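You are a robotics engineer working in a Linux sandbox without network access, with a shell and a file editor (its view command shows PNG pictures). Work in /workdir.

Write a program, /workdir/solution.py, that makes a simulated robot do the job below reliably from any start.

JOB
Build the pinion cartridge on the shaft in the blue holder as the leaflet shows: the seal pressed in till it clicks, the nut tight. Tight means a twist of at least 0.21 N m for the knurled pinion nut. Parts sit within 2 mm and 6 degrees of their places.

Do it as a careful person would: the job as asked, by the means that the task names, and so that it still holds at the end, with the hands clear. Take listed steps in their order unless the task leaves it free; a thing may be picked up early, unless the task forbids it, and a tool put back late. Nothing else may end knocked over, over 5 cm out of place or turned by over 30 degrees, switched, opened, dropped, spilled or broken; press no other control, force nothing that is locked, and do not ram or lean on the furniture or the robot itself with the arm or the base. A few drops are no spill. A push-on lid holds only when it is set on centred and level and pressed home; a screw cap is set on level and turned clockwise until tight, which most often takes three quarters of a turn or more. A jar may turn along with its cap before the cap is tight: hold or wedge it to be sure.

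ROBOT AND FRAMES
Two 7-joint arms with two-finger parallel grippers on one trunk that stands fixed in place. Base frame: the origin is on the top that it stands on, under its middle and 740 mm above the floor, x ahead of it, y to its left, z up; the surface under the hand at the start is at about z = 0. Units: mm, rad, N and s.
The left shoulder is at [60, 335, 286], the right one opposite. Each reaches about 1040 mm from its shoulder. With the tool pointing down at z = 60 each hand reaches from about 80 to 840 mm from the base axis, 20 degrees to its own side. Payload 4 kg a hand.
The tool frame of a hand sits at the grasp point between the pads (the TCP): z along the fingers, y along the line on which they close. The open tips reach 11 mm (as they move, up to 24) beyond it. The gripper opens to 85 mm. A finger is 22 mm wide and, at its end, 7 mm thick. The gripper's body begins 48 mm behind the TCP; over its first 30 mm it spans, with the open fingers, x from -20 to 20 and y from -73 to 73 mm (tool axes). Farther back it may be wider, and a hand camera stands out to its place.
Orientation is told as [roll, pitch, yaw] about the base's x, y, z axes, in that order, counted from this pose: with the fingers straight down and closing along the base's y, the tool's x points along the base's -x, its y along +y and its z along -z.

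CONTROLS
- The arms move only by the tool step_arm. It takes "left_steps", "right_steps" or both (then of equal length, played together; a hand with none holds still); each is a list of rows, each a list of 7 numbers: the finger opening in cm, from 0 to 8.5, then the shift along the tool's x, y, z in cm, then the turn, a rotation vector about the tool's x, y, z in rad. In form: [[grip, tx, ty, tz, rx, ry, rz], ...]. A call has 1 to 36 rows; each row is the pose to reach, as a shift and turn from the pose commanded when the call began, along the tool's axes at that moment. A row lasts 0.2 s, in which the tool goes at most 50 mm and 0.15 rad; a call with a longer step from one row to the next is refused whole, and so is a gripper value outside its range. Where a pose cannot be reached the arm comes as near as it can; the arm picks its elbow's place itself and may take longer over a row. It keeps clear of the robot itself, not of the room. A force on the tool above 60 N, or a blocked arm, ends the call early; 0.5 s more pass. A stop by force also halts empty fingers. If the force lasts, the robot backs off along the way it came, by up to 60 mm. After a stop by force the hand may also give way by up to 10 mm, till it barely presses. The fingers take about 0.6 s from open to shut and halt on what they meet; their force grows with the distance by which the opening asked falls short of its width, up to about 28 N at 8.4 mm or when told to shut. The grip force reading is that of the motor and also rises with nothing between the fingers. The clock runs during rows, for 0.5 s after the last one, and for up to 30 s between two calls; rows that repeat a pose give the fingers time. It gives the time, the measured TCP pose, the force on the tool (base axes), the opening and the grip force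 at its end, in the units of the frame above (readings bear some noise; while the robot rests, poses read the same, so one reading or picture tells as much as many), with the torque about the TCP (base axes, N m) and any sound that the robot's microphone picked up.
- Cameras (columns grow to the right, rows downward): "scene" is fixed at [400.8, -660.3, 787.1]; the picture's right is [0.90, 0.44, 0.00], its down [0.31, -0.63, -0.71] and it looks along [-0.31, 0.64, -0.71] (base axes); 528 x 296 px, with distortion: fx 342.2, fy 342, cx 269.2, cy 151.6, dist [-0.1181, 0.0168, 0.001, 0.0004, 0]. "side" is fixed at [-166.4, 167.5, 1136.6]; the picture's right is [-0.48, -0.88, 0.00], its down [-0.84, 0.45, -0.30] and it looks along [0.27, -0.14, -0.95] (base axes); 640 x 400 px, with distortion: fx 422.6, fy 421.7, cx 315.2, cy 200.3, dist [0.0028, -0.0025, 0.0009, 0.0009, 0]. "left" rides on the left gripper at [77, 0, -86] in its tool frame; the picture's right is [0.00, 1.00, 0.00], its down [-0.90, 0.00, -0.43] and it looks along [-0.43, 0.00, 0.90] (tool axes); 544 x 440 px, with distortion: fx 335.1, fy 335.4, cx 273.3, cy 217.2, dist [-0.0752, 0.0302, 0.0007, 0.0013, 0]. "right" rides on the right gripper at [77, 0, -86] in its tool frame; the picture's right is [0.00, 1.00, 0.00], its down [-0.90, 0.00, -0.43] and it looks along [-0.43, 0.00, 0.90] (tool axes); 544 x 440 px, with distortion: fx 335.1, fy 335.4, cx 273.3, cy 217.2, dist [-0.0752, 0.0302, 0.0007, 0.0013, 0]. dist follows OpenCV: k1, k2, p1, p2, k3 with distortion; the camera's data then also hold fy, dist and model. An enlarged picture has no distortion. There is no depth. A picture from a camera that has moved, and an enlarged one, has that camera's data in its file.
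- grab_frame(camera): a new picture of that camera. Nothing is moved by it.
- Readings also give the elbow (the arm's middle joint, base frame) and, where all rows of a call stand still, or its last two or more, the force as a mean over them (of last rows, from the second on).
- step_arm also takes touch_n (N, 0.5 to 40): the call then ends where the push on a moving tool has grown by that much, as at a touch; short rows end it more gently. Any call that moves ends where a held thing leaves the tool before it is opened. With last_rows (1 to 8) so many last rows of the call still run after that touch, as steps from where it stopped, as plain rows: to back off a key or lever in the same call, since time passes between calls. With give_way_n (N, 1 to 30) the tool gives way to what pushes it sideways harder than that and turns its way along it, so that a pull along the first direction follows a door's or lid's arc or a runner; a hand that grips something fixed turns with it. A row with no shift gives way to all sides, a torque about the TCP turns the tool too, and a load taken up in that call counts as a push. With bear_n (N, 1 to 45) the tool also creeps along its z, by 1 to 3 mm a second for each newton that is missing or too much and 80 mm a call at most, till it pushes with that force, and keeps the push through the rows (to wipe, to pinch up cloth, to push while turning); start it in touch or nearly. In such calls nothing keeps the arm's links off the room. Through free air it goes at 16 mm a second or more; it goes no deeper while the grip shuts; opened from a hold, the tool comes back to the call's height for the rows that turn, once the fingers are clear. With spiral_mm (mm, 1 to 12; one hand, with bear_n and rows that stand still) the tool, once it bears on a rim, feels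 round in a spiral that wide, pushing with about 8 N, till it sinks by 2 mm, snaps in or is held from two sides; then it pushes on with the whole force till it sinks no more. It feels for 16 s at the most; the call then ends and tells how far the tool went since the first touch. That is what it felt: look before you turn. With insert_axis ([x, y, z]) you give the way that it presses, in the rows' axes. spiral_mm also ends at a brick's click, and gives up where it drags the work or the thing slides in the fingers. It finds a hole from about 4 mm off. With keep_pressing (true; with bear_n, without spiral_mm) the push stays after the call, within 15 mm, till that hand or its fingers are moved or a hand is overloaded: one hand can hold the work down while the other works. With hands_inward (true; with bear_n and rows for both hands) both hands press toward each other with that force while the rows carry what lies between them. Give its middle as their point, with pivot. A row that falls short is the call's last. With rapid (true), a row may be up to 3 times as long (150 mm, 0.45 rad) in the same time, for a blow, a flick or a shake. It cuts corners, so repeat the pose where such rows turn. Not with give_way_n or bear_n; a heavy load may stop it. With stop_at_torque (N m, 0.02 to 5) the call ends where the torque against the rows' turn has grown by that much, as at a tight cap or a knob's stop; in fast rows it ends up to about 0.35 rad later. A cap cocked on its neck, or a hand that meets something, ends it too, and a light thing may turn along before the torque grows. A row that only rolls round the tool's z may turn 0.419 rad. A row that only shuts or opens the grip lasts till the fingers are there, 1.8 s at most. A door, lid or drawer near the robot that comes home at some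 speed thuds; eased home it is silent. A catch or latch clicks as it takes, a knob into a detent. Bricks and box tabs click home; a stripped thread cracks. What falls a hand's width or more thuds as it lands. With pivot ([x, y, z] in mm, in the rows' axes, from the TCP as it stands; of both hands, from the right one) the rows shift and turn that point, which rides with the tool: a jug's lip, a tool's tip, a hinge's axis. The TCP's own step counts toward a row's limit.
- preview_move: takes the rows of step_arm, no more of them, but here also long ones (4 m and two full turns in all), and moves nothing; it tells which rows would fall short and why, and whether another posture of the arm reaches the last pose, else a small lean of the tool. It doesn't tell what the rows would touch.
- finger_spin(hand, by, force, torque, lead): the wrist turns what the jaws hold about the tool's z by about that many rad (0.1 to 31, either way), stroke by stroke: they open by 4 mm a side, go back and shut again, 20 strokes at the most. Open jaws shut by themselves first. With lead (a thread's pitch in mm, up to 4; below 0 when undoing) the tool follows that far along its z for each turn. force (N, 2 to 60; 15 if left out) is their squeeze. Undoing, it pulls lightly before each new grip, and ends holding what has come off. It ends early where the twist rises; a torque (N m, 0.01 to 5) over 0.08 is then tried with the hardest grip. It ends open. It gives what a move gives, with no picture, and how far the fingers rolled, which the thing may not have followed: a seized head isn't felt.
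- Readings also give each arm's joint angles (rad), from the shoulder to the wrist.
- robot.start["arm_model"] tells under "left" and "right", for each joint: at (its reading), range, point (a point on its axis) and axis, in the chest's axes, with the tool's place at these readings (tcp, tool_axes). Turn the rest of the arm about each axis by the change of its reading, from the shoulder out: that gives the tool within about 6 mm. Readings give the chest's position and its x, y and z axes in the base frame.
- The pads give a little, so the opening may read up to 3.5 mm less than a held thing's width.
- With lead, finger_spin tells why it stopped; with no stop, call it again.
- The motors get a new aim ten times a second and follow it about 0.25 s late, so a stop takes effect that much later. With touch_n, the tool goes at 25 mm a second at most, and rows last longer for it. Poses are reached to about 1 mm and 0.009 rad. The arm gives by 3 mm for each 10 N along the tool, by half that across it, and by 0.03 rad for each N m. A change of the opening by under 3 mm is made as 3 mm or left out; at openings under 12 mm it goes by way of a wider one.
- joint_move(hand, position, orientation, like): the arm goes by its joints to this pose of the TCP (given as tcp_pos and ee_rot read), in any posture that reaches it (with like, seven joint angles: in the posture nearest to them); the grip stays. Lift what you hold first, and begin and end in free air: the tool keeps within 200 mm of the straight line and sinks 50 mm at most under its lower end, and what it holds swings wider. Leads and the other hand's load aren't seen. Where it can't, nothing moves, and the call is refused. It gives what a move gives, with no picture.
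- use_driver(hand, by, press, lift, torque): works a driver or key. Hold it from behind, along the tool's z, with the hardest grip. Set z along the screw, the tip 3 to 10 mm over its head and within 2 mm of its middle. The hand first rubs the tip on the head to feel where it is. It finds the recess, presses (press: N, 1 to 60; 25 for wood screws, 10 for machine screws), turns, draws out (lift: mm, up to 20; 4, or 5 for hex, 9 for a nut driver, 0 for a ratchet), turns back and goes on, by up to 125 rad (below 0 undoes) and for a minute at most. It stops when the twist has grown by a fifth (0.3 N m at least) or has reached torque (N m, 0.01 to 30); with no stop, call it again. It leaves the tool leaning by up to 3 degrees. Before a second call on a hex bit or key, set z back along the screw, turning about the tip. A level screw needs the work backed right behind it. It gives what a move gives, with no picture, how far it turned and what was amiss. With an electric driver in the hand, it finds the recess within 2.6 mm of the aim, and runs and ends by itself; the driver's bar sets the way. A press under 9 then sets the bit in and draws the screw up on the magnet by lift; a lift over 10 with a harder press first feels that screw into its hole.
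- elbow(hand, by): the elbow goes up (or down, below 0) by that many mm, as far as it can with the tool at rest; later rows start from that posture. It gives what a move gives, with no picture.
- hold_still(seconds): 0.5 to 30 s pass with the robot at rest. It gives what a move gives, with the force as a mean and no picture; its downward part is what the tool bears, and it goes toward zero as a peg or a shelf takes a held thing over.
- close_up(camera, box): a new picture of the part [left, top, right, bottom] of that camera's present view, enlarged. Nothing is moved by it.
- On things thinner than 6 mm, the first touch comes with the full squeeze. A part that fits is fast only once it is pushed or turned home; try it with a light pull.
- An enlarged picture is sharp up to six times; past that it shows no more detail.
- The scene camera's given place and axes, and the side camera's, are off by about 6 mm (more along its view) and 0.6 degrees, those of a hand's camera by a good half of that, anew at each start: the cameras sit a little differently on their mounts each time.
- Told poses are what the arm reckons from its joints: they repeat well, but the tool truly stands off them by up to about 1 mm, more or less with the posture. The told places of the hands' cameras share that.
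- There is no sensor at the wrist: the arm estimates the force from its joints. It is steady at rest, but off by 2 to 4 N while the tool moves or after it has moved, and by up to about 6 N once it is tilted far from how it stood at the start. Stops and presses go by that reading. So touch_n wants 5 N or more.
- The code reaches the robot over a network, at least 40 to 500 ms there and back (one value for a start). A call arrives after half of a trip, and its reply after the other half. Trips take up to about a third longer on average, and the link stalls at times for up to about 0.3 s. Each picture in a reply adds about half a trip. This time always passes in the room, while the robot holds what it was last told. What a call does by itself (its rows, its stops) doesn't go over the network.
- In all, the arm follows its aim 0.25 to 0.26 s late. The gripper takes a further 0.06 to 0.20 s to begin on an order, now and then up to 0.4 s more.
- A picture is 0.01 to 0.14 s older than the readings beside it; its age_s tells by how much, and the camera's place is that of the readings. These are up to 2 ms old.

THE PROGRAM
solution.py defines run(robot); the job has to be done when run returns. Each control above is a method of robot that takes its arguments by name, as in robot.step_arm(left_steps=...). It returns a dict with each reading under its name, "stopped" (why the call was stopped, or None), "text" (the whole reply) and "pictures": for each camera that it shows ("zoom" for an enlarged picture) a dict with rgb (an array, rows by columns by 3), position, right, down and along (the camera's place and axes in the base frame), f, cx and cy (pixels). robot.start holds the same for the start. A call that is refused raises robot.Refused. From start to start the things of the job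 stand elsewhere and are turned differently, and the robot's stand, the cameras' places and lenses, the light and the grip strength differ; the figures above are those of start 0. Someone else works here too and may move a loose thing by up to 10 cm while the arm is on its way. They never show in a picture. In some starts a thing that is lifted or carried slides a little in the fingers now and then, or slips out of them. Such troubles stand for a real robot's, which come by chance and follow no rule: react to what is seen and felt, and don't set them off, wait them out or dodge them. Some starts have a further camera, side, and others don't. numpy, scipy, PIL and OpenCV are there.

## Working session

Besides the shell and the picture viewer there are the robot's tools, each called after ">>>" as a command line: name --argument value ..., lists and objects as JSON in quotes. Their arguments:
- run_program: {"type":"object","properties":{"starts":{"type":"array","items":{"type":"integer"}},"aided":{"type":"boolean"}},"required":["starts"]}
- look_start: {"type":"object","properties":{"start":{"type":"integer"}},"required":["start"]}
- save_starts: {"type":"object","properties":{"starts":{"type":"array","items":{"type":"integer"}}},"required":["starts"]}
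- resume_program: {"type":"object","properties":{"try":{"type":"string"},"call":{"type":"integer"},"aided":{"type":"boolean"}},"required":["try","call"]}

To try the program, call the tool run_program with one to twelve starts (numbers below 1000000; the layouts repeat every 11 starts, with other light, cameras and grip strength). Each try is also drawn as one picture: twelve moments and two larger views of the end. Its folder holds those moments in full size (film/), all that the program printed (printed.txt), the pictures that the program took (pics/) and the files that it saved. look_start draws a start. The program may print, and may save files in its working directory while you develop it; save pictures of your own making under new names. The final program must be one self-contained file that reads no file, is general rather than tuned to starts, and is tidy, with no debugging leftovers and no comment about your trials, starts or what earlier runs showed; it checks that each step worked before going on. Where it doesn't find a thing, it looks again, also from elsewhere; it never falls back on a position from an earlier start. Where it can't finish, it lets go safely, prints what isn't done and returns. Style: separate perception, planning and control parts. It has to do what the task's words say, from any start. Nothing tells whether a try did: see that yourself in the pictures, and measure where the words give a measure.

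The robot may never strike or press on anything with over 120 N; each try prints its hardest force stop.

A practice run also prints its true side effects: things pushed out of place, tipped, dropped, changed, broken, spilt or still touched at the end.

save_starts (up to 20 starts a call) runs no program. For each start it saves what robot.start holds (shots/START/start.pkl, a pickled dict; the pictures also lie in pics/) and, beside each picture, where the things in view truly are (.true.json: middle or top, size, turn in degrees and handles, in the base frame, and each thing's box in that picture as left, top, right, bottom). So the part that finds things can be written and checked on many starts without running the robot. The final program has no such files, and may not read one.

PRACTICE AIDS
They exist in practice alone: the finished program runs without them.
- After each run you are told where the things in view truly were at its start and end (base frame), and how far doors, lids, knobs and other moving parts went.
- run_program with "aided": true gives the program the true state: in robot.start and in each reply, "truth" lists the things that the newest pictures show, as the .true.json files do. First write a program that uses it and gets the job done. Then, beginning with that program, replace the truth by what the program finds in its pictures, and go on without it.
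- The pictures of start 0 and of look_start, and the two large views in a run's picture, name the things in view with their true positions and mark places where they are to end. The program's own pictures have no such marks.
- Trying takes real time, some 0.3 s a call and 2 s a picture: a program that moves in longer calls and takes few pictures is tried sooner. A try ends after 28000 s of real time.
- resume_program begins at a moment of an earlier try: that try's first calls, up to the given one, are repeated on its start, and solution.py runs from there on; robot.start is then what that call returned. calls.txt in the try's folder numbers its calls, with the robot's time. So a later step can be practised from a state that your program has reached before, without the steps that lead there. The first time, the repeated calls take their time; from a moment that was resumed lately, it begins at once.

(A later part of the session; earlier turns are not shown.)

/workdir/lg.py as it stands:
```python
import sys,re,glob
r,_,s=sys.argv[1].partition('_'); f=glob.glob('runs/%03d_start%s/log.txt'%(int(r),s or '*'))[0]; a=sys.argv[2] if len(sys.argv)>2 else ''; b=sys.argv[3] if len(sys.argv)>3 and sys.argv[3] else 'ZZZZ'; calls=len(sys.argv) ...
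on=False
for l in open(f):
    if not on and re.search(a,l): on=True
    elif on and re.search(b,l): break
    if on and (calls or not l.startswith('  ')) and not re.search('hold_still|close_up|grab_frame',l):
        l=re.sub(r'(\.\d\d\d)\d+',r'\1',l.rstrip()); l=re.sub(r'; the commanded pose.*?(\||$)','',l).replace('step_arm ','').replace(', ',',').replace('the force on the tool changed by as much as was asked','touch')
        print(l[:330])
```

```bash
cd /workdir && cat src/job.py
```

```text
from contextlib import suppress
from functools import partial
from scout import *

ATTEMPTS = 8
CLEAR_HEIGHT = 195.0    # the TCP's height at which fingers and part are clear of the shaft
TIP_PRESS = 2.2         # how far finger tips that have to reach the bench are aimed below it
LEAST_PINCH = 3.0       # the finger tips ride over a thinner part that lies on the bench
SLIDE_LAG = 0.22        # share of the way by which a part that is slid stays behind the finger tips
PRESS_OPENING = 42.0
SEAL_FORCES = (24, 32, 40)
NUT_TORQUES = (0.3, 0.25)


class Job:
    """Builds the cartridge step by step; each step checks its result and raises Trouble where it failed."""

    def __init__(self, robot):
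        self.planner = Planner(robot.start)
        self.arms = {hand: Arm(robot, self.planner, hand) for hand in HANDS}
        self.bench = Bench(self.planner)
        self.tactics = Tactics(self.planner, self.bench)
        self.scout = Scout(robot, self.planner, self.arms, self.bench, self.tactics)

    def steps(self):
        yield 'find the holder and the parts', self.survey
        for part in LEAFLET_ORDER:
            yield f'fit the {part.name}', partial(self.fit, part)
            if part is SEAL:
                yield 'press the seal in', self.press_seal
        yield 'tighten the nut', self.tighten

    def persist(self, name, step):
        """Try a step till it works, each time another way; returns whether it did."""
        self.planner.missed.clear()
        for attempt in range(ATTEMPTS):
            self.planner.whim = 0.6 * attempt
            try:
                step()
                return True
            except Exception as trouble:    # whatever the fault, the hands have to let go safely
                print(f'Trying to {name}: {trouble}.')
                log('TROUBLE', name, trouble, '' if isinstance(trouble, Trouble) else traceback.format_exc())  # dbg
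                self.empty_hands()
        return False

    def survey(self):
        self.scout.search(LEAFLET_ORDER)
        if self.bench.tip is None or len(self.bench.places) < len(LEAFLET_ORDER) - 1:
            raise Trouble('not everything was found')
        self.bench.close_survey()

    def fit(self, part):
        """Bring a part to the shaft, unless it has got there already, and see that it lies in its place."""
        bench, camera = self.bench, None
        if not bench.left_near_shaft(part):
            arm, phase = self.fetch(part)
            self.mount(arm, part, phase)
            camera = arm if abs(arm.lean - LOOK_LEANS[0]) < 0.16 else None
        if not self.inspect(part, part.seat, camera):
            if not bench.is_threaded(part):
                bench.dropped.add(part)
                self.scout.search([part])
            if part in bench.places:
                raise Trouble('it has fallen beside the shaft')
            self.nudge(part)
        bench.dropped.discard(part)
        bench.fitted.append(part)
        bench.update()

    def fetch(self, part):
        """Get the part into a hand, held so that it can go on the shaft."""
        bench, ready = self.bench, self.scout.mounts
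        for _ in range(6):
            self.scout.search([part])
            if part not in bench.places:
                bench.dropped.add(part)
                raise Trouble('it was not found')
            lying = self.examine(part) if part in bench.dropped else part
            if bench.places[part][2] < part.shelf - 4:
                self.back_on_rib(part)
                continue
            stances = self.tactics.carry(lying, bench.places[part], ready)
            if all(map(self.planner.misses, stances)):
                self.relocate(lying)
            elif lying.turn:
                self.tip_up(self.pick(lying, stances)[0])
            else:
                return self.pick(part, stances)
        raise Trouble('it could not be laid so that a hand can take it')

    def examine(self, part):
        """Look at a loose part from straight above; notes and returns it as it lies."""
        bench, foot = self.bench, self.bench.places[part]
        arm, _ = self.scout.reach(self.tactics.above(bench.as_it_lies(part), self.scout.mounts), 60)
        view = self.scout.look(arm, foot + part.height / 2 * UP, part.radius + 22)
        lying, seen, score = recognise(view, foot, bench.ways_to_lie([part]))
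        log('examined', lying.turn, lying.heading, seen, score)  # dbg
        if score < 0.5:
            bench.forget(part)
            raise Trouble('it is no longer where it was')
        bench.note(lying, view.level(seen, foot[2]))
        return lying

    def tip_up(self, arm):
        """Tip a fallen part up with the wrist, and let it settle on the bench."""
        part = arm.part
        stances, spot = self.tactics.settle(arm.hand, part, arm.lean)
        _, stance = self.scout.take(stances)
        log('settle', stance.yaw, stance.lean, stance.cost, spot)  # dbg
        arm.move(stance.points[2] + (part.radius + 8) * UP)
        arm.feel(stance.points[2])
        arm.release()
        self.bench.last_places[part] = spot
        arm.move(arm.aim - 60 * arm.axes[:, 2] + 10 * UP, speed=60)

    def relocate(self, part):
        """Move a part that is awkward to reach to a spot that is not: by another grip, or else by its bore."""
        stances, spot = self.tactics.relay(part, self.scout.mounts)
        log('RELAY', spot)  # dbg
        if not all(map(self.planner.misses, stances)):
            return self.set_down(self.pick(part, stances)[0], spot)
        if part.shelf or part.heading is not None:
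            raise Trouble('no hand can get round it')
        part = self.examine(part)
        stances, spot = self.tactics.drag(part, self.scout.mounts)
        arm, stance = self.scout.reach(stances, 0)
        log('DRAG', arm.hand, stance.yaw, stance.lean, stance.cost, spot)  # dbg
        self.bench.forget(part)
        arm.move(stance.points[1] + 12 * UP)
        if arm.feel(stance.points[1]):
            raise Trouble('the finger tips did not find its bore')
        arm.move(stance.points[2], speed=30)
        arm.move(stance.points[3])
        self.bench.last_places[part] = spot

    def back_on_rib(self, part):
        """Lay a thin part that has fallen on the bench back on its rib; the thinnest are taken at the bench's edge."""
        rib = self.bench.first_places[part]
        if part.height < LEAST_PINCH:
            hand, part = self.slide_to_edge(part), part.overhanging()
            stances = self.tactics.at_edge(hand, part, self.bench.places[part])
        else:
            part = part.lying_flat()
            stances = self.tactics.shift(part, rib, np.radians(part.leans), self.scout.mounts)
        self.set_down(self.pick(part, stances)[0], rib)

    def slide_to_edge(self, part):
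        """Slide a flat part till almost half of it overhangs the bench; returns the hand that has felt the edge."""
        bench, stroke = self.bench, self.tactics.stroke
        for stop in self.tactics.way_out(part):
            foot = bench.places[part]
            self.slide(part, stop, stroke(part, foot, stop + SLIDE_LAG * (stop - foot)) or stroke(part, foot, stop))
        felt, lane = self.feel_edge(part), bench.places[part][1]
        for _ in range(10):
            foot = bench.places[part]
            if bench.from_edge(foot) < 1.7:
                return felt.hand
            stop = bench.by_edge(lane, max(bench.from_edge(foot) - 45, 0.9))
            self.slide(part, stop, stroke(part, foot, stop, [felt.hand], [felt.yaw]))
        raise Trouble("it did not get to the bench's edge")

    def slide(self, part, stop, stances):
        """Press both finger tips on a flat part and draw it toward the stop."""
        bench, planned = self.bench, self.bench.places[part]
        arm, stance = self.scout.reach(stances, SLIDE_OPENING)
        self.sight_loose(arm, part, 14)
        top = stance.points[1] + bench.places[part] - planned
        arm.move(top + 6 * UP)
        arm.feel(top - 5 * UP)
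        arm.bear(10, arm.line(np.append(stance.points[2][:2], arm.aim[2]), speed=30, eased=True))
        arm.rise(stance.points[3][2], speed=60)
        bench.note(part, stop)
        self.sight_loose(arm, part, 22)
        log('SLID', arm.hand, stance.yaw, stop, bench.places[part])  # dbg

    def feel_edge(self, part):
        """Find the bench's edge beyond a part with the sides of the fingers; returns the stance that felt it."""
        bench = self.bench
        arm, stance = self.scout.reach(self.tactics.feel_for_edge(part, bench.places[part]), part.opening)
        on_top = arm.feel(stance.points[1], speed=22)
        if on_top or not arm.feel(stance.points[2], speed=15):
            bench.edge += bench.outward * (60 if on_top else -60)
            raise Trouble("the bench's edge is not where it was expected")
        side = arm.tcp - PAD_HALF_WIDTH * arm.axes[:, 0]
        bench.edge = side[0] - side[2] * arm.axes[0, 2] / arm.axes[2, 2]
        log('EDGE', bench.edge, arm.hand, arm.tcp)  # dbg
        arm.rise(stance.points[0][2])
        return stance

    def sight_loose(self, arm, part, within):
        """Look at a part that lies under the hand, and note its exact place."""
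        bench, foot = self.bench, self.bench.places[part]
        view = self.scout.look(arm, foot + part.height * UP, part.radius + within + 2)
        seen = locate(view, part.rings, foot, within, (0, -foot[2]) if foot[2] else (0,), rise=5)
        log('loose', seen.foot, seen.match, seen.ring_match)  # dbg
        if seen.match < 0.5:
            bench.forget(part)
            raise Trouble('it is no longer where it was')
        other_level = arm.hand in self.scout.mounts and abs(seen.foot[2] - foot[2]) > 4
        bench.note(part, view.level(seen.foot, max(seen.foot[2], 0) if other_level else foot[2]))
        return view, seen

    def pick(self, part, stances):
        """Take a loose part; returns the arm and the turn from the tool's yaw to the part's bolt holes."""
        bench, phase = self.bench, 0.0
        arm, stance = self.scout.reach(stances, part.opening)
        log('pick', arm.hand, stance.yaw, stance.lean, stance.cost, stance.postures[0])  # dbg
        # A fallen part has just been examined, from a better side than this stance has of it.
        if not part.turn:
            view, seen = self.sight_loose(arm, part, 14)
            phase = hole_phase(view, part, seen)[0] - stance.yaw if part.holes else 0.0
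        foot = bench.places[part]
        hold = foot + hold_offset(stance.turns[0], stance.lean, part)
        arm.move(hold + (part.height - part.hold + 12) * UP)
        press = TIP_PRESS * (abs(foot[2] + part.hold - part.bite) < 0.5)
        if arm.feel(hold - press * UP, speed=22) and arm.tcp[2] > hold[2] + 1.5:
            bench.forget_around(hold)
            raise Trouble('the fingers met something on the way down')
        if not part.turn:
            self.sight_loose(arm, part, 6)
        if np.linalg.norm(bench.places[part] - foot) > (2.5 if arm.hand in self.scout.mounts else 4):
            raise Trouble('it has shifted between the fingers')
        bench.forget(part)
        arm.grasp(part, stance.lean)
        arm.move(hold + 15 * UP, speed=30)
        arm.move(stance.points[0], speed=80)
        return arm, phase

    def set_down(self, arm, spot):
        """Put the held part down gently on a free spot."""
        part = arm.part
        _, stance = self.scout.take(self.tactics.on_bench(arm.hand, part, spot, [arm.lean]))
        arm.move(stance.points[1] + 5 * UP)
        arm.feel(stance.points[2] - 1.5 * UP)
        arm.release()
        self.bench.note(part, spot)
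        arm.move(stance.points[0])

    def sight_held(self, arm, part):
        """The held part, and the shaft's tip seen through its bore."""
        foot = arm.tcp - hold_offset(arm.axes, arm.lean, part)
        view = self.scout.look(arm, foot + part.height * UP, min(part.radius, 30) + 7)
        squash = arm.axes @ np.diag([1, (arm.width + 1) / part.width if part.soft else 1, 1]) @ arm.axes.T
        held = locate(view.unsquashed(foot, squash), part.rings, foot, 6, (0, -4), rise=2.5, sway=0.02)
        held.foot = foot + squash @ (held.foot - foot)
        tip = locate(view, TIP_RINGS, self.bench.tip, 3, rise=0.3)
        log('held', held.foot - foot, np.degrees(held.tilt), held.match, 'tip', tip.foot, tip.match)  # dbg
        return view, held, tip

    def align(self, arm, part, height, least_match):
        """Centre the held part on the shaft with its foot at this height; returns its last sighting."""
        bench = self.bench
        for count in range(7):
            view, held, tip = self.sight_held(arm, part)
            if held.match < least_match:
                raise Trouble('it does not sit in the fingers as it should')
            bench.note_tip(tip)
            miss = (bench.centre_for(part) - held.foot) * [1, 1, 0]
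            turn = wrap(bench.phase - hole_phase(view, part, held)[0], SIXTH) if part is FLANGE else 0.0
            log('miss', miss, np.degrees(turn))  # dbg
            centred = max(np.linalg.norm(miss), 13 * abs(turn)) < part.leeway + 0.06 * count
            if centred and (tip.match > 0.55 or count > 1) and held.foot[2] < height + 6:
                return held
            (aim, axes), = arm.arc(held.foot, [turn])
            aim = aim + 0.75 * miss + (height - held.foot[2]) * UP
            # Each correction ends with the same short descent, so that the joints' play is taken up as on the way down.
            descent = [(aim + rise * UP, axes) for rise in (3, 0)]
            arm.follow(arm.line(aim + 6 * UP, axes, speed=40, eased=True) + descent)
        raise Trouble('it could not be centred on the shaft')

    def lower(self, arm, part):
        """Feel the held part down the shaft; where it catches, centre it anew and ease it past."""
        height, least_match = part.hover, 0.45
        for count in range(4):
            held = self.align(arm, part, height, least_match)
            if held.foot[2] < part.lowest + 3.5:
                return
            above, least_match = arm.tcp[2] - held.foot[2], max(least_match, held.match - 0.2)
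            if part.gate:
                arm.feel(np.append(arm.aim[:2], min(part.gate + 2.5 + above, arm.aim[2])))
                arm.wind(part.gate - 2.5 + above, 0.8)
                log('wound', arm.tcp[2] - above, arm.force)  # dbg
            for stir in (0, 0.6, 1.2)[:count + 1]:
                if stir:
                    arm.follow(arm.stirring(self.bench.axis, stir))
                arm.feel(np.append(arm.aim[:2], part.lowest + above))
                caught = arm.tcp[2] - above
                log('down', caught, 'wanted', part.lowest, arm.force)  # dbg
                if caught < max(part.lowest, part.seat) + 2.5:
                    return
            height = caught + 3 if caught > 110 else part.hover
            arm.rise(height + above, speed=40)
        raise Trouble('it does not go down the shaft')

    def mount(self, arm, part, phase):
        """Carry the held part over the shaft, lower it to its place and let go."""
        bench = self.bench
        yaws = bench.phase - phase + SIXTH * np.arange(6) if part.holes else ALL_YAWS
        _, stance = self.scout.take(self.tactics.on_shaft(arm.hand, part, yaws, [arm.lean]))
        log('mount', stance.yaw, stance.cost, stance.postures[0])  # dbg
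        arm.move(stance.points[0] - 24 * UP, speed=80)
        self.lower(arm, part)
        self.sight_held(arm, part)  # dbg
        if part is NUT:
            arm.follow(arm.arc(bench.axis + arm.aim - arm.tcp, np.linspace(0, -NUT_FIRST_TURN, 15)[1:]))
        arm.release()
        bench.last_places[part] = bench.axis
        arm.move(np.append(arm.aim[:2], max(arm.aim[2] + 20, 150)))

    def inspect(self, part, seat, arm=None):
        """Look down on the shaft, by default with the nearest camera; returns whether the part lies at this height."""
        bench = self.bench
        if arm is None:
            arm, _ = self.scout.take(self.tactics.over_shaft(self.scout.mounts, (170,), 85), 85)
        view = self.scout.look(arm, bench.axis + (seat + part.height) * UP, min(part.radius, 30) + 10)
        arm.rise(CLEAR_HEIGHT)
        bench.note_tip(locate(view, TIP_RINGS, bench.tip, 4, rise=0.3))
        phase, clear = spline_phase(view, bench.tip)
        if clear > 0.2 and LEAFLET_ORDER.index(part) < LEAFLET_ORDER.index(FLANGE):
            bench.phase = phase
        if part is CAGE:
            bench.note_mouth(locate(view, CAGE.rings, bench.axis + seat * UP, 3, rise=0.5))
        log('inspect', part.name, 'tip', bench.tip, np.degrees(phase), clear, bench.mouth)  # dbg
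        return lies_on(view, part, bench.axis + seat * UP)

    def nudge(self, part):
        """Ease down a part that hangs on the shaft, with a light, stirring push of both finger tips."""
        bench, top = self.bench, part.seat + part.rings[0][1]
        opening = 33 if part is SMALL_CUP else max(part.rings[0][0] + part.rings[-1][0] - 6, 27)
        arm, stance = self.scout.take(self.tactics.over_shaft(
            self.scout.mounts, (170, top - 5, top - 5), opening, (0, 0, -NUDGE_TURN)), opening)
        arm.move(np.append(arm.aim[:2], arm.aim[2] - 170 + min(SHAFT_TOP + part.height + 4, 170)))
        if not arm.feel(stance.points[1], speed=22):
            bench.last_places[part] = bench.tip
            raise Trouble('it is not on the shaft')
        log('nudge touch', arm.tcp[2] - stance.points[1][2] - 5)  # dbg
        arm.bear(min(8 + 12 * self.planner.whim, 30), arm.stirring(bench.axis, 0.8, -NUDGE_TURN))
        proud = arm.tcp[2] - stance.points[1][2] - 5
        log('nudged', proud, arm.force)  # dbg
        arm.rise(stance.points[0][2])
        if not (self.inspect(part, part.seat, arm) or abs(proud) < 1.5 and bench.is_threaded(part)):
            raise Trouble('it does not lie in its place')

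    def press_seal(self):
        """Push on the seal's rim with both finger tips, harder and harder till it clicks."""
        top = SEAL.seat + SEAL.rings[0][1]
        arm, stance = self.scout.take(
            self.tactics.over_shaft(self.scout.mounts, (170, top + 8, top - 5), PRESS_OPENING), PRESS_OPENING)
        arm.move(stance.points[1])
        arm.feel(stance.points[2])
        for force in SEAL_FORCES:
            if not self.clicked():
                arm.bear(force)
                log('pressed', force, arm.tcp[2] - stance.points[2][2] + top - 5, arm.sounds)  # dbg
        arm.rise(CLEAR_HEIGHT)
        if not self.clicked():
            raise Trouble('no click was heard')

    def clicked(self):
        return any('snap' in arm.sounds for arm in self.arms.values())

    def tighten(self):
        """Run the nut down, stroke by stroke, till the wrist feels the torque twice with the nut at the bottom."""
        arm, stance = self.scout.take(self.tactics.round_nut(self.scout.mounts), NUT.width + 16)
        log('spin', arm.hand, stance.yaw, stance.lean, stance.cost, stance.postures[1])  # dbg
        turned, stops = 0.0, 0
        while stops < 2 and turned < 60:
            arm.move(stance.points[1], stance.turns[1], spin=0.7)
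            rolled, stopped = arm.spin(2.3 if stance.lean else 7.0, NUT_TORQUES[turned > 44])
            turned, stops = turned + max(rolled, 0.5), stops + 1 if stopped else 0
            log('spun', rolled, stopped, turned, nut_truth(self))  # dbg
        arm.rise(CLEAR_HEIGHT)
        if stops < 2:
            raise Trouble('it did not get tight')
        if not self.inspect(NUT, NUT_TIGHT):
            raise Trouble('it is not down on the washer')

    def empty_hands(self):
        """Put down what the hands still hold, and lift them clear."""
        bench = self.bench
        for arm in self.arms.values():
            part = arm.part
            with suppress(Trouble):
                if part and arm.holds(part):
                    arm.rise(CLEAR_HEIGHT, speed=60)
                    for spot in [bench.last_places[part], *bench.free_spots(part, arm.tcp)[:12:3]]:
                        if self.tactics.on_bench(arm.hand, part, spot, [arm.lean]):
                            self.set_down(arm, spot)
                            break
            if arm.part:
                bench.dropped.add(part)
                bench.last_places[part] = arm.tcp - hold_offset(arm.axes, arm.lean, part)
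                arm.release()
            elif arm.width > arm.opening + 2:
                arm.grip(arm.width + 14)
            with suppress(Trouble):
                arm.rise(CLEAR_HEIGHT)

    def stand_clear(self):
        self.empty_hands()
        for arm in self.arms.values():
            with suppress(Trouble):
                arm.rise(CLEAR_HEIGHT + 70)


def run(robot):
    robot = spy(robot)  # dbg
    job = Job(robot)
    steps = list(job.steps())
    steps = resume(job, robot, steps)  # dbg
    while steps and job.persist(*steps[0]):
        checkpoint(job, robot, steps)  # dbg
        del steps[0]
    job.stand_clear()
    print('Not done: ' + ', '.join(name for name, _ in steps) + '.' if steps else 'The cartridge is built.')
```

```bash
cd /workdir && cat src/bench.py src/tactics.py
```

```text
from scipy.spatial import Delaunay
from plan import *
from parts import *

class Bench:
    """What is known of the work: where the shaft stands, what is on it, and where the loose parts lie."""

    def __init__(self, planner):
        self.planner = planner
        self.tip = None
        self.phase = 0.0            # of the shaft's splines
        self.mouth = np.zeros(3)    # from the shaft's tip to the middle of the cage, which has some play
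        self.holder_yaw = 0.0
        self.outward = 0.0          # the way along x to the bench's front edge
        self.edge = 0.0             # x of that edge: a guess till it has been felt
        self.places = {}
        self.first_places = {}
        self.last_places = {}
        self.dropped = set()        # parts that may have fallen over
        self.fitted = []

    @property
    def axis(self):
        return self.tip * [1, 1, 0]

    def note_holder(self, middle, yaw):
        self.tip, self.holder_yaw = np.append(middle, SHAFT_TOP), yaw
        self.planner.allow(middle + [[-330, -420], [330, 420]])
        self.update()

    def note(self, part, foot):
        self.places.pop(part, None)
        self.places[part] = self.last_places[part] = foot
        self.first_places.setdefault(part, foot)
        self.planner.admit(foot, part.radius)
        self.update()

    def ways_to_lie(self, parts):
        return [way for part in parts for way in (part.after_a_fall() if part in self.dropped else [part])]

    def as_it_lies(self, part):
        return next(known for known in self.places if known == part)

    def forget(self, part):
        self.places.pop(part, None)
        self.update()

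    def forget_around(self, point):
        """Doubt the places of the parts near this point."""
        for part, foot in list(self.places.items()):
            if np.hypot(*(foot - point)[:2]) < 130:
                self.forget(part)

    def note_tip(self, seen):
        if seen.match > 0.55:
            self.tip = np.append(seen.foot[:2], SHAFT_TOP)

    def note_mouth(self, seen):
        if seen.match > 0.55:
            self.mouth = (seen.foot - self.tip) * [1, 1, 0]

    def centre_for(self, part):
        """The point on which a part is centred: the small cup goes into the cage, the others go onto the shaft."""
        return self.tip + self.mouth * (part is SMALL_CUP)

    def left_near_shaft(self, part, within=45):
        last = self.last_places.get(part)
        return part not in self.places and last is not None and np.hypot(*(last - self.tip)[:2]) < within

    def is_threaded(self, part):
        """Whether the part left the fingers with the shaft already through its bore."""
        return self.left_near_shaft(part, 5) and self.last_places[part][2] < SHAFT_TOP - 2

    def close_survey(self):
        """With the parts found, the arms may go low between them."""
        feet = np.array([self.tip, *self.places.values()])[:, :2]
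        self.planner.allow(np.vstack([feet - 100, feet + 100]))
        self.planner.strip = np.array([feet[:, 0].min() - 70, feet[:, 0].max() + 70])
        self.planner.floor = 0.0
        self.outward = np.sign(self.rib_posts()[:, 0].mean() - self.tip[0])     # the shim board lies in front
        self.edge = feet[(self.outward * feet[:, 0]).argmax(), 0] + 80 * self.outward

    def may_hold_part(self, point):
        return self.tip is None or 40 < np.hypot(*(point - self.tip)[:2]) < 560

    def likelihood(self, spots, parts):
        """How likely each spot is to hold what is missing: in front of the robot, round the holder, where it was."""
        if self.tip is None:
            return np.exp(-(((spots[:, :2] - (160, 0)) / (110, 450)) ** 2).sum(1))
        around = 1 / (1 + (np.abs((spots - self.tip)[:, :2] / (200, 350)) ** 6).sum(1)) ** 2
        return sum(0.05 * around + 1 / (1 + (np.hypot(*(spots - self.last_places[part])[:, :2].T) / 120) ** 8)
                   if part in self.last_places else around for part in parts)

    def rib_posts(self):
        return np.array([(*foot[:2], 30, 0, part.shelf)
                         for part, foot in self.first_places.items() if part.shelf]).reshape(-1, 5)

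    def free_ribs(self):
        return [foot for part, foot in self.first_places.items() if part.shelf and part in self.fitted]

    def board_yaw(self):
        """The turn of the tool at which the fingers close across the ribs, that is, along the board."""
        ribs = self.rib_posts()[:, :2]
        x, y = np.linalg.svd(ribs - ribs.mean(0))[2][0]
        return np.arctan2(x, -y)

    def posts(self, without=None):
        """The loose parts, as upright posts."""
        return np.array([(*foot[:2], part.radius, 0, foot[2] + part.height)
                         for part, foot in self.places.items() if part != without]).reshape(-1, 5)

    def shaft_posts(self):
        return np.array([(*self.tip[:2], radius, 0, top) for radius, top in SHAFT_STEPS])

    def all_posts(self, without=None):
        return np.vstack([self.posts(without), self.rib_posts(), self.planner.tower, self.planner.fixed_posts])

    def free_spots(self, part, near, room=22):
        """Bare spots among the laid-out parts with this much room round the part, the nearest first."""
        corners = np.array([foot[:2] for foot in self.first_places.values()])
        spots = np.mgrid[-200:201:25, -350:351:25, 0:1].reshape(3, -1).T + self.axis
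        spots = spots[(Delaunay(corners).find_simplex(spots[:, :2]) >= 0)
                      & (post_gap(spots, self.all_posts(without=part)).min(1) > part.radius + room)]
        return spots[np.argsort(np.linalg.norm(spots - near, axis=1))]

    def way_is_free(self, part, foot, spot):
        """Whether the part can slide straight from foot to spot without coming close to anything."""
        room = post_gap(np.linspace(foot, spot, 16) + UP, self.all_posts(without=part)).min(1)
        return room.min() > min(room[0] - 1, part.radius + 4)

    def from_edge(self, foot):
        return (self.edge - foot[..., 0]) * self.outward

    def by_edge(self, y, inside):
        return np.array([self.edge - inside * self.outward, y, 0.0])

    def slide_net(self, part):
        """Spots to slide a flat part over, and the cost of each stroke; the first is its own, the second the edge."""
        foot, posts = self.places[part], self.all_posts(without=part)
        feet = np.array([foot, *self.first_places.values()])
        depths = self.from_edge(feet)
        spots = np.array([self.by_edge(y, x) for x in np.arange(min(depths[0], 60), depths.max() + 45, 13.4)
                          for y in np.arange(feet[:, 1].min() - 70, feet[:, 1].max() + 70, 13.4)])
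        spots = np.vstack([foot, foot, spots[post_gap(spots + UP, posts).min(1) > part.radius + 2]])
        room = post_gap(spots + UP, posts) - part.radius
        # The part must not touch anything, and the hand wants more room beside what is tall.
        toll = 1 + np.exp((6 - room) / 3).sum(1) + np.exp((np.minimum(posts[:, 4], 60) - room) / 15).sum(1)
        lengths, inside = np.linalg.norm(spots[:, None] - spots, axis=-1), self.from_edge(spots)
        costs = np.where(lengths < 41, 20 + lengths * (toll[:, None] + toll), np.inf)
        costs[:, 1] = np.where(inside < 100, 200 + 3 * inside, np.inf)
        return spots, costs

    def update(self):
        """Tell the planner what stands on the bench."""
        self.planner.things = np.vstack([self.posts(), self.rib_posts()])
        if self.tip is None:
            return
        holder = np.array([(0, 0, 50, 0, 9), (0, 0, 38, 0, 42)] + [
            (sx * x, sy * y, r, 0, top) for sx in (-1, 1) for sy in (-1, 1)
            for x, y, r, top in ((41, 41, 11, 12), (36, 22, 15, 9), (22, 36, 15, 9))], float)
        holder[:, :2] = holder[:, :2] @ rot(self.holder_yaw * UP)[:2, :2].T + self.tip[:2]
        stack = [(*self.tip[:2], part.width / 2, 0, part.seat + part.height) for part in self.fitted]
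        stack += [(*self.tip[:2], CAGE.radius, 0, 53)] * (CAGE in self.fitted)
        self.planner.tower = np.vstack([holder, self.shaft_posts()] + stack)
from bench import *

ALL_YAWS = np.radians(np.arange(-180, 180, 15))
FINE_YAWS = np.radians(np.arange(-180, 180, 10))
RIB_YAWS = FINE_YAWS[np.abs(np.cos(FINE_YAWS)) > 0.75]
LOOK_LEANS = np.radians([30, 26, 34, 38])
CRAMPED_LEANS = np.radians([30, 36, 42, 48])
SHIFT_LEANS = np.radians([-30, -25, -20, -10, 0, 10, 20, 25, 30, 40])
SPIN_LEANS = np.radians([0, -3, 3, -5, 5, -7, 7, -10, 10])
LOW_LEANS = np.radians([-45, 64])       # beyond these, the hand's body meets the bench
SIXTH = np.pi / 3
NUT_FIRST_TURN = 1.1
NUDGE_TURN = 0.6
HOOK_DEPTH = 4.0
SLIDE_OPENING = 27.0


def hold_offset(axes, leans, part):
    """From the part's foot to the TCP, so that the lower corners of the pads grip it a little past its middle."""
    slope = np.maximum(np.abs(np.tan(leans)), 1e-6)
    past = np.minimum(part.bite / slope, PAD_HALF_WIDTH * np.cos(leans))
    side = np.where(leans >= 0, 1., -1.)[..., None]
    corner = (part.hold - past * slope)[..., None] * UP - side * past[..., None] * unit(axes[..., 0] * [1, 1, 0])
    return corner + side * PAD_HALF_WIDTH * axes[..., 0] - tip_reach(part.gripped) * axes[..., 2]


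class Tactics:
    """Chooses the hand and the stance for each step of the job."""

    def __init__(self, planner, bench):
        self.planner, self.bench = planner, bench

    def upright(self, hand, part, foot, rises, yaws, leans, posts, twists=0):
        """Stances that hold the part level at these heights above foot, turned by twists about its axis."""
        rises, twists = np.broadcast_arrays(rises, twists)

        def waypoints(axes, leans):
            turns = rot(twists[:, None] * UP) @ axes
            return foot + hold_offset(turns, leans + 0 * rises, part) + rises[:, None] * UP, turns
        return self.planner.stances(hand, yaws, leans, waypoints, hand_balls(part.opening), posts,
                                    lambda leans: 6 * (not part.turn) * np.abs(leans - np.radians(part.leans[0])))

    def cornered(self, hand, corners, yaws, leans, opening, posts, twists=0):
        """Stances with the lower corners of the leaning finger tips about these points, turned there by twists."""
        def waypoints(axes, leans):
            turns = rot(np.broadcast_to(twists, len(corners))[:, None] * UP) @ axes
            return (corners - 2.5 * unit(turns[..., 0] * [1, 1, 0]) + PAD_HALF_WIDTH * turns[..., 0]
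                    - tip_reach(opening) * turns[..., 2]), turns
        return self.planner.stances(hand, yaws, leans, waypoints, hand_balls(opening), posts,
                                    lambda leans: 12 * np.abs(leans - LOOK_LEANS[0]))

    def on_bench(self, hand, part, foot, leans):
        """Stances to take or to leave a loose part: above it, half way down, and round it."""
        posts = np.vstack([self.bench.posts(without=part), self.planner.tower])
        rises = (part.height - part.hold + 45, 15, 0)
        if foot[2] > 11:
            # On a rib, a part is best taken with the fingers closing squarely across that.
            square = self.bench.board_yaw()
            stances = [replace(stance, cost=stance.cost + 14 * max(abs(wrap(stance.yaw - square, np.pi)) - 0.35, 0))
                       for stance in self.upright(hand, part, foot, rises, square + RIB_YAWS, leans, posts)]
            return sorted(stances, key=lambda stance: stance.cost)
        posts = np.vstack([posts, self.bench.rib_posts()])
        if part.heading is None:
            return self.upright(hand, part, foot, rises, FINE_YAWS, leans, posts)
        # From its side, a part comes up with the end on top over which the wrist leans.
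        stances = self.upright(hand, part, foot, rises, part.heading + np.array([0, np.pi]), leans, posts)
        return [stance for stance in stances if (stance.lean > 0) == (np.cos(stance.yaw - part.heading) > 0)]

    def on_shaft(self, hand, part, yaws, leans):
        """Stances to bring a part down over the shaft; for the nut, to give it its first turn too."""
        posts = np.vstack([self.bench.posts(without=part), self.bench.shaft_posts()])
        twists = (0, 0, -NUT_FIRST_TURN / 2, -NUT_FIRST_TURN) if part is NUT else 0
        rises = (165, 130, 130, 130) if part is NUT else (165, 130, part.lowest)
        return self.upright(hand, part, self.bench.axis, rises, yaws, leans, posts, twists)

    def followed(self, firsts, seconds):
        """Those first stances that a second one can follow at the same lean, with the cost of that added."""
        found = []
        for lean in {second.lean for second in seconds}:
            matching = [second for second in seconds if second.lean == lean][:30]
            for first in [first for first in firsts if first.lean == lean][:40]:
                onward = min(second.cost + 0.4 * self.planner.travel(first.postures[0], second.postures[0])
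                             for second in matching)
                found.append(replace(first, cost=first.cost + onward))
        return found

    def best_hand(self, options, ready):
        """From one list of stances for each hand, the one with the best stance; ready are the hands already in use."""
        return min(options, key=lambda stances: min(
            (self.planner.effort(stance) + (stance.hand not in ready) for stance in stances), default=np.inf))

    def carry(self, part, foot, ready):
        """One hand's stances to take a part from foot: to the shaft, or, if it has fallen over, to be tipped up."""
        leans = np.radians(part.leans)
        options = [self.on_bench(hand, part, foot, leans) for hand in HANDS]
        return self.best_hand(options if part.turn else [
            takes and self.followed(takes, self.on_shaft(hand, part, ALL_YAWS, leans))
            for hand, takes in zip(HANDS, options)], ready)

    def shift(self, part, spot, leans, ready):
        """One hand's stances to take a part from where it lies to another spot."""
        options = [self.on_bench(hand, part, self.bench.places[part], leans) for hand in HANDS]
        return self.best_hand([takes and self.followed(takes, self.on_bench(hand, part, spot, leans))
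                               for hand, takes in zip(HANDS, options)], ready)

    def relay(self, part, ready):
        """Stances to take a part that is awkward to reach, and a spot for it that is not."""
        bench = self.bench
        for spot in bench.free_ribs() if part.shelf else bench.free_spots(part, bench.places[part])[:48:4]:
            stances = self.shift(part, spot, SHIFT_LEANS, ready)
            if stances and self.carry(part, spot, ready):
                return stances, spot
        return [], None

    def drag(self, part, ready):
        """Stances that hook the shut finger tips into the bore of a hemmed-in part, and a spot to draw it to."""
        foot, posts = self.bench.places[part], self.bench.all_posts(without=part)
        for spot in self.bench.free_spots(part, foot)[:40:2]:
            if not (self.bench.way_is_free(part, foot, spot) and self.carry(part, spot, ready)):
                continue
            corners = np.array([foot + 45 * UP, foot, spot, spot + 45 * UP]) + (part.height - HOOK_DEPTH) * UP
            yaws = np.arctan2(*(spot - foot)[1::-1]) + np.radians(np.arange(-60, 61, 15))
            options = [self.cornered(hand, corners, yaws, CRAMPED_LEANS, 0, posts) for hand in HANDS]
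            stances = self.best_hand(options, ready)
            if stances:
                return stances, spot
        return [], None

    def stroke(self, part, foot, stop, hands=HANDS, yaws=None):
        """Stances that press both finger tips on a flat ring, side by side, and slide it from foot to stop."""
        corners = np.array([foot + 40 * UP, foot, stop, stop + 40 * UP]) + part.height * UP
        posts = self.bench.all_posts(without=part)
        yaws = yaws or np.arctan2(*(stop - foot)[1::-1]) + np.radians([0, -15, 15, 180, 165, 195])
        return [stance for hand in hands
                for stance in self.cornered(hand, corners, yaws, CRAMPED_LEANS, SLIDE_OPENING, posts)]

    def at_edge(self, hand, part, foot, shift=0):
        """Stances to take an overhanging part: above it, round it, and then shifted inward by so many mm."""
        yaws, outward = [np.pi * (self.bench.outward > 0)], self.bench.outward
        places = foot + np.array([(0, 0, 55), (0, 0, 0), (-outward * shift, 0, 0)])
        self.planner.admit(foot, 70)
        self.planner.allow(foot[:2] + [[-100], [100]])

        def waypoints(axes, leans):
            return places + hold_offset(axes, leans, part), axes
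        return self.planner.stances(hand, yaws, np.radians(part.leans), waypoints, hand_balls(part.opening),
                                    self.bench.all_posts(without=part))

    def feel_for_edge(self, part, foot):
        """Stances to feel for the edge straight out from foot, for a hand that can bring the part home from there."""
        bench, part, brink = self.bench, part.overhanging(), self.bench.by_edge(foot[1], 0)
        hands = HANDS if bench.way_is_free(part, foot, brink) else ()
        return [stance for hand in hands for stance in self.at_edge(hand, part, bench.by_edge(foot[1], -50), 100)[:1]
                if self.stroke(part, foot, brink, [hand], [stance.yaw])
                and self.on_bench(hand, part, bench.first_places[part], [stance.lean])]

    def way_out(self, part):
        """Stops by which a flat part can be slid to a spot from which it can go straight on to the bench's edge."""
        spots, costs = self.bench.slide_net(part)

        def passes(a, b):
            if b == 1:
                return self.feel_for_edge(part, spots[a])
            stances = self.stroke(part, spots[a], spots[b])
            if not stances and not self.stroke(part, spots[b], spots[b], HANDS, list(ALL_YAWS[::2])):
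                costs[:, b] = np.inf
            return stances and self.bench.way_is_free(part, spots[a], spots[b])
        return spots[(checked_chain(costs, passes) or [])[1:-1]]

    def settle(self, hand, part, lean):
        """Stances to lower a fallen part, taken at this lean, tipped up till it touches the bench; and the spot."""
        lean = np.clip(lean + np.radians(-part.turn if lean > 0 else part.turn), *LOW_LEANS)
        tipped, foot = replace(part, hold=2.5, bite=1.5, height=30, heading=None), self.bench.last_places[part]
        for spot in [*self.bench.free_spots(part, foot, 45)[::2], *self.bench.free_spots(part, foot)[::2], foot]:
            stances = self.on_bench(hand, tipped, spot, [lean])
            if stances:
                return stances, spot
        return [], None

    def above(self, part, ready):
        """Stances with the camera above a loose part."""
        corners = self.bench.places[part] + np.outer([part.height + 55], UP)
        return self.best_hand([self.cornered(hand, corners, ALL_YAWS, CRAMPED_LEANS, 60, self.bench.all_posts())
                               for hand in HANDS], ready)

    def over_shaft(self, hands, heights, opening, twists=0):
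        """Stances with the finger tips on either side of the shaft at these heights and the camera above it."""
        corners = self.bench.axis + np.outer(heights, UP)
        posts = np.vstack([self.bench.posts(), self.bench.shaft_posts()[:1]])
        return [stance for hand in hands
                for stance in self.cornered(hand, corners, ALL_YAWS, LOOK_LEANS, opening, posts, twists)]

    def round_nut(self, ready):
        """Stances as upright as may be, in which the wrist is free to roll both ways with the nut in the jaws."""
        for sweep in (1.3, 0.8, 0.4):
            rolls = rot(np.array([0, 0, 0.5, 1, 0, -0.5, -1])[:, None] * sweep * UP)
            rises = np.array([175] + [131] * 6)[:, None] * UP

            def waypoints(axes, leans):
                return self.bench.axis + rises - (tip_reach(NUT.width) - 6) * axes[..., 2], axes @ rolls
            stances = [stance for hand in HANDS for stance in self.planner.stances(
                hand, ALL_YAWS, SPIN_LEANS, waypoints, hand_balls(NUT.width + 16), self.bench.posts(),
                lambda leans: 25 * np.abs(leans) + (hand not in ready))]
            if stances:
                return stances
        return []

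    def round_tip(self, hand):
        """Stances that show the shaft's tip to the hand's camera from several sides and distances."""
        sights = np.array([(10, 0, 62)] * 4 + [(10, 35, 62), (10, -35, 62), (-10, 0, 125)], float)
        posts = np.vstack([self.planner.things, self.planner.tower])
        for least_lean, roll in ((15, 0.55), (15, 0.3), (0, 0.55), (0, 0.3)):
            rolls = rot(np.array([0, roll, 0, -roll, 0, 0, 0])[:, None] * UP)

            def waypoints(axes, leans):
                turns = axes @ rolls
                return self.bench.tip - (turns @ sights[..., None])[..., 0], turns
            stances = self.planner.stances(hand, ALL_YAWS, np.radians(np.arange(least_lean, 41, 5)), waypoints,
                                           hand_balls(85), posts, lambda leans: 5 * np.abs(leans - LOOK_LEANS[0]))
            if stances:
                return stances
        return []
```

```bash
cd /workdir && cat ed.py && grep -n "def post_gap" -A8 src/plan.py && cat src/control.py | sed -n 1,192p
```

```text
def sub(f,pairs):
    t=open('/workdir/src/%s.py'%f).read()
    for a,b in pairs:
        if isinstance(a,tuple):
            i=t.index(a[0]); j=t.index(a[1],i) if a[1] else len(t)
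            t=t[:i]+b+t[j:]
        else:
            assert t.count(a)==1,(f,a,t.count(a))
            t=t.replace(a,b)
    open('/workdir/src/%s.py'%f,'w').write(t)
40:def post_gap(points, posts):
41-    """Distance of points (..., 3) from each upright post."""
42-    across = np.hypot(points[..., None, 0] - posts[:, 0], points[..., None, 1] - posts[:, 1]) - posts[:, 2]
43-    along = np.maximum(posts[:, 3] - points[..., None, 2], points[..., None, 2] - posts[:, 4])
44-    return np.hypot(np.maximum(across, 0), np.maximum(along, 0)) + np.minimum(np.maximum(across, along), 0)
45-
46-
47-def ball_gap(points, balls):
48-    square = (points ** 2).sum(-1)[..., None] - 2 * points @ balls[:, :3].T + (balls[:, :3] ** 2).sum(1)
from plan import *
from parts import *


TOUCH = 6.0


class Trouble(Exception):
    """A step did not work out; the caller may try it another way."""


class Refusal(Trouble):
    """The robot did not accept a call."""


class Dropped(Trouble):
    """The held part has left the fingers."""


class Arm:
    """Moves one hand in the base frame and keeps its latest readings."""

    def __init__(self, robot, planner, hand):
        self.robot, self.planner, self.hand = robot, planner, hand
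        self.reading = robot.start
        self.aim, self.aim_axes = self.tcp, self.axes
        self.opening = min(self.width, 85.0)
        self.part = None
        self.lean = 0.0
        self.sounds = ''

    @property
    def tcp(self):
        return np.array(self.reading[self.hand + '_tcp_pos'], float)

    @property
    def axes(self):
        return from_rpy(self.reading[self.hand + '_ee_rot'])

    @property
    def width(self):
        return self.reading[self.hand + '_gripper_width']

    @property
    def force(self):
        return np.array(self.reading[self.hand + '_ft_force'], float)

    def holds(self, part):
        """Whether something keeps the fingers from closing; a soft part lets them close, but not without force."""
        if part.soft:
            return self.reading[self.hand + '_grip_force'] > 0.9
        return self.width > part.width - part.squeeze + 4

    def call(self, control, **arguments):
        try:
            self.reading = getattr(self.robot, control)(**arguments)
        except self.robot.Refused as refusal:
            raise Refusal(f'{control} was refused: {refusal}') from None
        for hand in HANDS:
            self.planner.posture[hand] = np.array(self.reading[hand + '_joint angles'])
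        self.sounds += self.reading.get('heard') or ''
        stopped = self.reading['stopped']
        if self.part and ('left the tool' in (stopped or '') or not self.holds(self.part)):
            self.aim, self.aim_axes = self.tcp, self.axes
            raise Dropped(f'the {self.part.name} slipped out of the fingers')
        return stopped

    def rows(self, poses):
        back = self.aim_axes.T
        return [[float(v) for v in (self.opening / 10, *(back @ (tcp - self.aim) / 10), *rotvec(back @ axes))]
                for tcp, axes in poses]

    def follow(self, poses, **options):
        """Run through the poses, one a row; returns why it stopped early, or None."""
        stopped = self.call('step_arm', **{self.hand + '_steps': self.rows(poses)}, **options)
        if stopped or 'bear_n' in options or np.linalg.norm(self.tcp - poses[-1][0]) > 3:
            line = poses[-1][0] - self.aim
            line = unit(line) if np.linalg.norm(line) > 0.5 else UP
            reached = self.aim + line * (line @ (self.tcp - self.aim))
            self.aim = reached if np.linalg.norm(reached - self.tcp) < 1.5 else self.tcp
            if np.linalg.norm(rotvec(self.aim_axes.T @ self.axes)) > 0.015:
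                self.aim_axes = self.axes
        else:
            self.aim, self.aim_axes = poses[-1]
        return stopped

    def line(self, tcp, axes=None, speed=150.0, spin=0.6, eased=False):
        """Poses along the straight line to a pose, at speed mm/s and spin rad/s; eased, they start and end softly."""
        turn = np.zeros(3) if axes is None else rotvec(axes @ self.aim_axes.T)
        count = max(np.linalg.norm(tcp - self.aim) / speed, np.linalg.norm(turn) / spin) / 0.2
        shares = np.linspace(0, 1, int(np.clip(np.ceil(1.5 * count + 3 if eased else count), 1, 36)) + 1)[1:]
        return [(self.aim + (tcp - self.aim) * share, rot(turn * share) @ self.aim_axes)
                for share in (shares ** 2 * (3 - 2 * shares) if eased else shares)]

    def move(self, tcp, axes=None, speed=150.0, spin=0.6):
        """A straight move through free air."""
        stopped = self.follow(self.line(tcp, axes, speed, spin, eased=self.part is not None))
        if stopped or np.linalg.norm(self.tcp - tcp) > 6:
            raise Trouble(f'the {self.hand} hand did not get to its aim: {stopped}')

    def rise(self, height, speed=120.0):
        """Go straight up to this height, or as far as the arm can."""
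        for _ in range(3):
            poses = self.line(np.append(self.aim[:2], height), speed=speed, eased=self.part is not None)
            if height < self.aim[2] + 1 or not self.follow(poses):
                return

    def feel(self, tcp, speed=12.0):
        """Go slowly toward a point; returns whether something was touched on the way."""
        return self.follow(self.line(tcp, speed=speed), touch_n=TOUCH) is not None

    def wind(self, height, size):
        """Feel down to this height in small circles, so that a close fit finds its way before it catches."""
        shares, top = np.linspace(0, 1, 37)[1:], self.aim
        radii = size * np.minimum(1, 9 * np.minimum(shares, 1 - shares))
        angles = 9 * np.pi * shares
        shifts = np.stack([radii * np.cos(angles), radii * np.sin(angles), shares * (height - top[2])], 1)
        self.follow([(top + shift, self.aim_axes) for shift in shifts], touch_n=TOUCH)

    def bear(self, force, poses=None):
        """Push straight down with this force, while standing still or running through the poses."""
        self.follow(poses or [(self.aim, self.aim_axes)] * 8, bear_n=force, insert_axis=(-UP @ self.aim_axes).tolist())

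    def arc(self, centre, angles):
        """Poses turned by these angles about the upright through centre."""
        return [(centre + turn @ (self.aim - centre), turn @ self.aim_axes) for turn in rot(np.outer(angles, UP))]

    def stirring(self, centre, size, turn=0.0):
        """Poses that circle by up to size mm and rock about the upright through centre, and turn on by turn rad."""
        shares = np.linspace(0, 1, 17)[1:]
        angles = 2 * np.pi * shares
        shifts = size * np.sin(angles / 2)[:, None] * np.stack([np.cos(2 * angles), np.sin(2 * angles), 0 * angles], 1)
        poses = self.arc(centre, 0.13 * size * np.sin(angles) + turn * shares)
        return [(tcp + shift, axes) for (tcp, axes), shift in zip(poses, shifts)]

    def grip(self, opening):
        if abs(opening - self.opening) > 0.5:
            self.opening = float(np.clip(opening, 0, 85))
            self.follow([(self.aim, self.aim_axes)] * 2)

    def grasp(self, part, lean):
        """Close the fingers on a part, and check that they have it."""
        self.grip(part.width - part.squeeze)
        if not (self.holds(part) and (part.soft or -4 < self.width - part.width < 1.5)):
            raise Trouble(f'the fingers closed to {self.width:.0f} mm, which is not its width')
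        self.part, self.lean = part, lean

    def release(self):
        """Open the fingers just clear of the held part."""
        part, self.part = self.part, None
        self.grip(part.opening)

    def spin(self, angle, torque):
        """Turn a nut on with the wrist; returns how far the fingers rolled and whether the torque was reached."""
        stopped = self.call('finger_spin', hand=self.hand, by=angle, force=20, torque=torque, lead=NUT_PITCH) or ''
        self.aim, self.aim_axes, self.opening = self.tcp, self.axes, self.width
        return abs(self.reading['fingers rolled']), 'twist' in stopped

    def glide(self, posture):
        """Take the tool in rows along the path that it has when the joints go straight to this posture."""
        start = self.planner.posture[self.hand]
        path = np.linspace(start, posture, int(np.abs(posture - start).sum() / 0.045) + 2)
        poses = list(zip(*self.planner.arms[self.hand].forward(path)[2:]))
        for first in range(0, len(poses), 36):
            if self.follow(poses[first:first + 36]) or np.linalg.norm(self.tcp - poses[:first + 36][-1][0]) > 6:
                raise Trouble(f'the {self.hand} arm fell short on its way')

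    def swing(self, posture):
        """Go by the joints to this posture; close by the robot's own body, where that is refused, go in rows."""
        _, _, tcp, axes = self.planner.arms[self.hand].forward(posture)
        try:
            stopped = self.call('joint_move', hand=self.hand, position=tcp[0].tolist(),
                                orientation=to_rpy(axes[0]).tolist(), like=posture.tolist())
        except Refusal:
            if (posture * self.planner.posture[self.hand])[1::4].min() < 0.03:
                raise
            return self.glide(posture)
        self.aim, self.aim_axes = (self.tcp, self.axes) if stopped else (tcp[0], axes[0])
        if stopped or np.linalg.norm(self.tcp - tcp[0]) > 6:
            raise Trouble(f'the {self.hand} arm was stopped on its way: {stopped}')

    def travel(self, posture):
        """Find a clear way to the posture and take it."""
        planner = self.planner
        if np.abs(posture - planner.posture[self.hand]).max() < 0.004:
            return
        shape = hand_balls(self.width, self.part and (self.part.radius, max(self.part.hold, 0)))
        legs = planner.route(self.hand, posture, shape, np.vstack([planner.things, planner.tower]))
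        if legs is None:
            raise Trouble(f'no clear way for the {self.hand} arm')
        for leg in legs:
            self.swing(leg)
```

```bash
cd /workdir && python3 lg.py 57_159 'DONE.*ck 6' 'examined' | head -60; sed -n 195,232p runs/057_start159/calls.txt | cut -c1-150
```

```text
===== DONE fit the bearing cage ck 6 call 201 t 337.0 cpu 28
pick left -0.698 0.524 0.671 [0.47,0.68,-0.57,2.14,0.23,0.94,2.63]
loose [164.09,153.11,0.51] 0.982 [0.990,0.980]
loose [164.17,153.03,0.33] 0.943 [0.970,0.910]
TROUBLE fit the small bearing cup the small bearing cup slipped out of the fingers
survey left [173.07,151.74,407.22] None
recognise [168.7,8.18,0.0] small bearing cup 75 0.496 [0.540] 0.0
survey right [123.77,-14.17,410.1] None
recognise [252.58,105.16,0.0] small bearing cup 0.0 0.528 [0.540,0.529] -0.793
recognise [252.58,105.16,0.0] small bearing cup 112 0.5 [0.430,0.479] -4.623
recognise [252.58,105.16,0.0] small bearing cup 75 0.464 [0.5] 0.0
recognise [252.57,105.63,0.0] small bearing cup 0.0 0.611 [0.680,0.589] 3.3
recognise [252.57,105.63,0.0] small bearing cup 112 0.47 [0.379,0.419] -1.574
195 330.8 s hold_still
196 331.1 s close_up
197 332.8 s step_arm
198 334.0 s step_arm
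199 335.3 s hold_still
200 335.7 s close_up
201 337.0 s step_arm
202 339.5 s step_arm
203 341.0 s joint_move
204 344.2 s joint_move
205 345.5 s hold_still
206 345.8 s close_up
207 347.1 s step_arm
208 348.9 s step_arm
209 350.2 s hold_still
210 350.5 s close_up
211 352.1 s step_arm
212 354.3 s step_arm
213 356.5 s step_arm
214 359.1 s joint_move
215 360.5 s step_arm
216 361.5 s step_arm
217 363.4 s step_arm
218 365.4 s joint_move
219 366.7 s hold_still
220 367.0 s grab_frame
221 372.8 s close_up
222 374.1 s close_up
223 375.5 s close_up
224 377.0 s close_up
225 378.5 s close_up
226 379.9 s close_up
227 383.8 s joint_move
228 388.2 s joint_move
229 389.4 s hold_still
230 389.7 s grab_frame
231 394.8 s close_up
232 398.2 s step_arm
```

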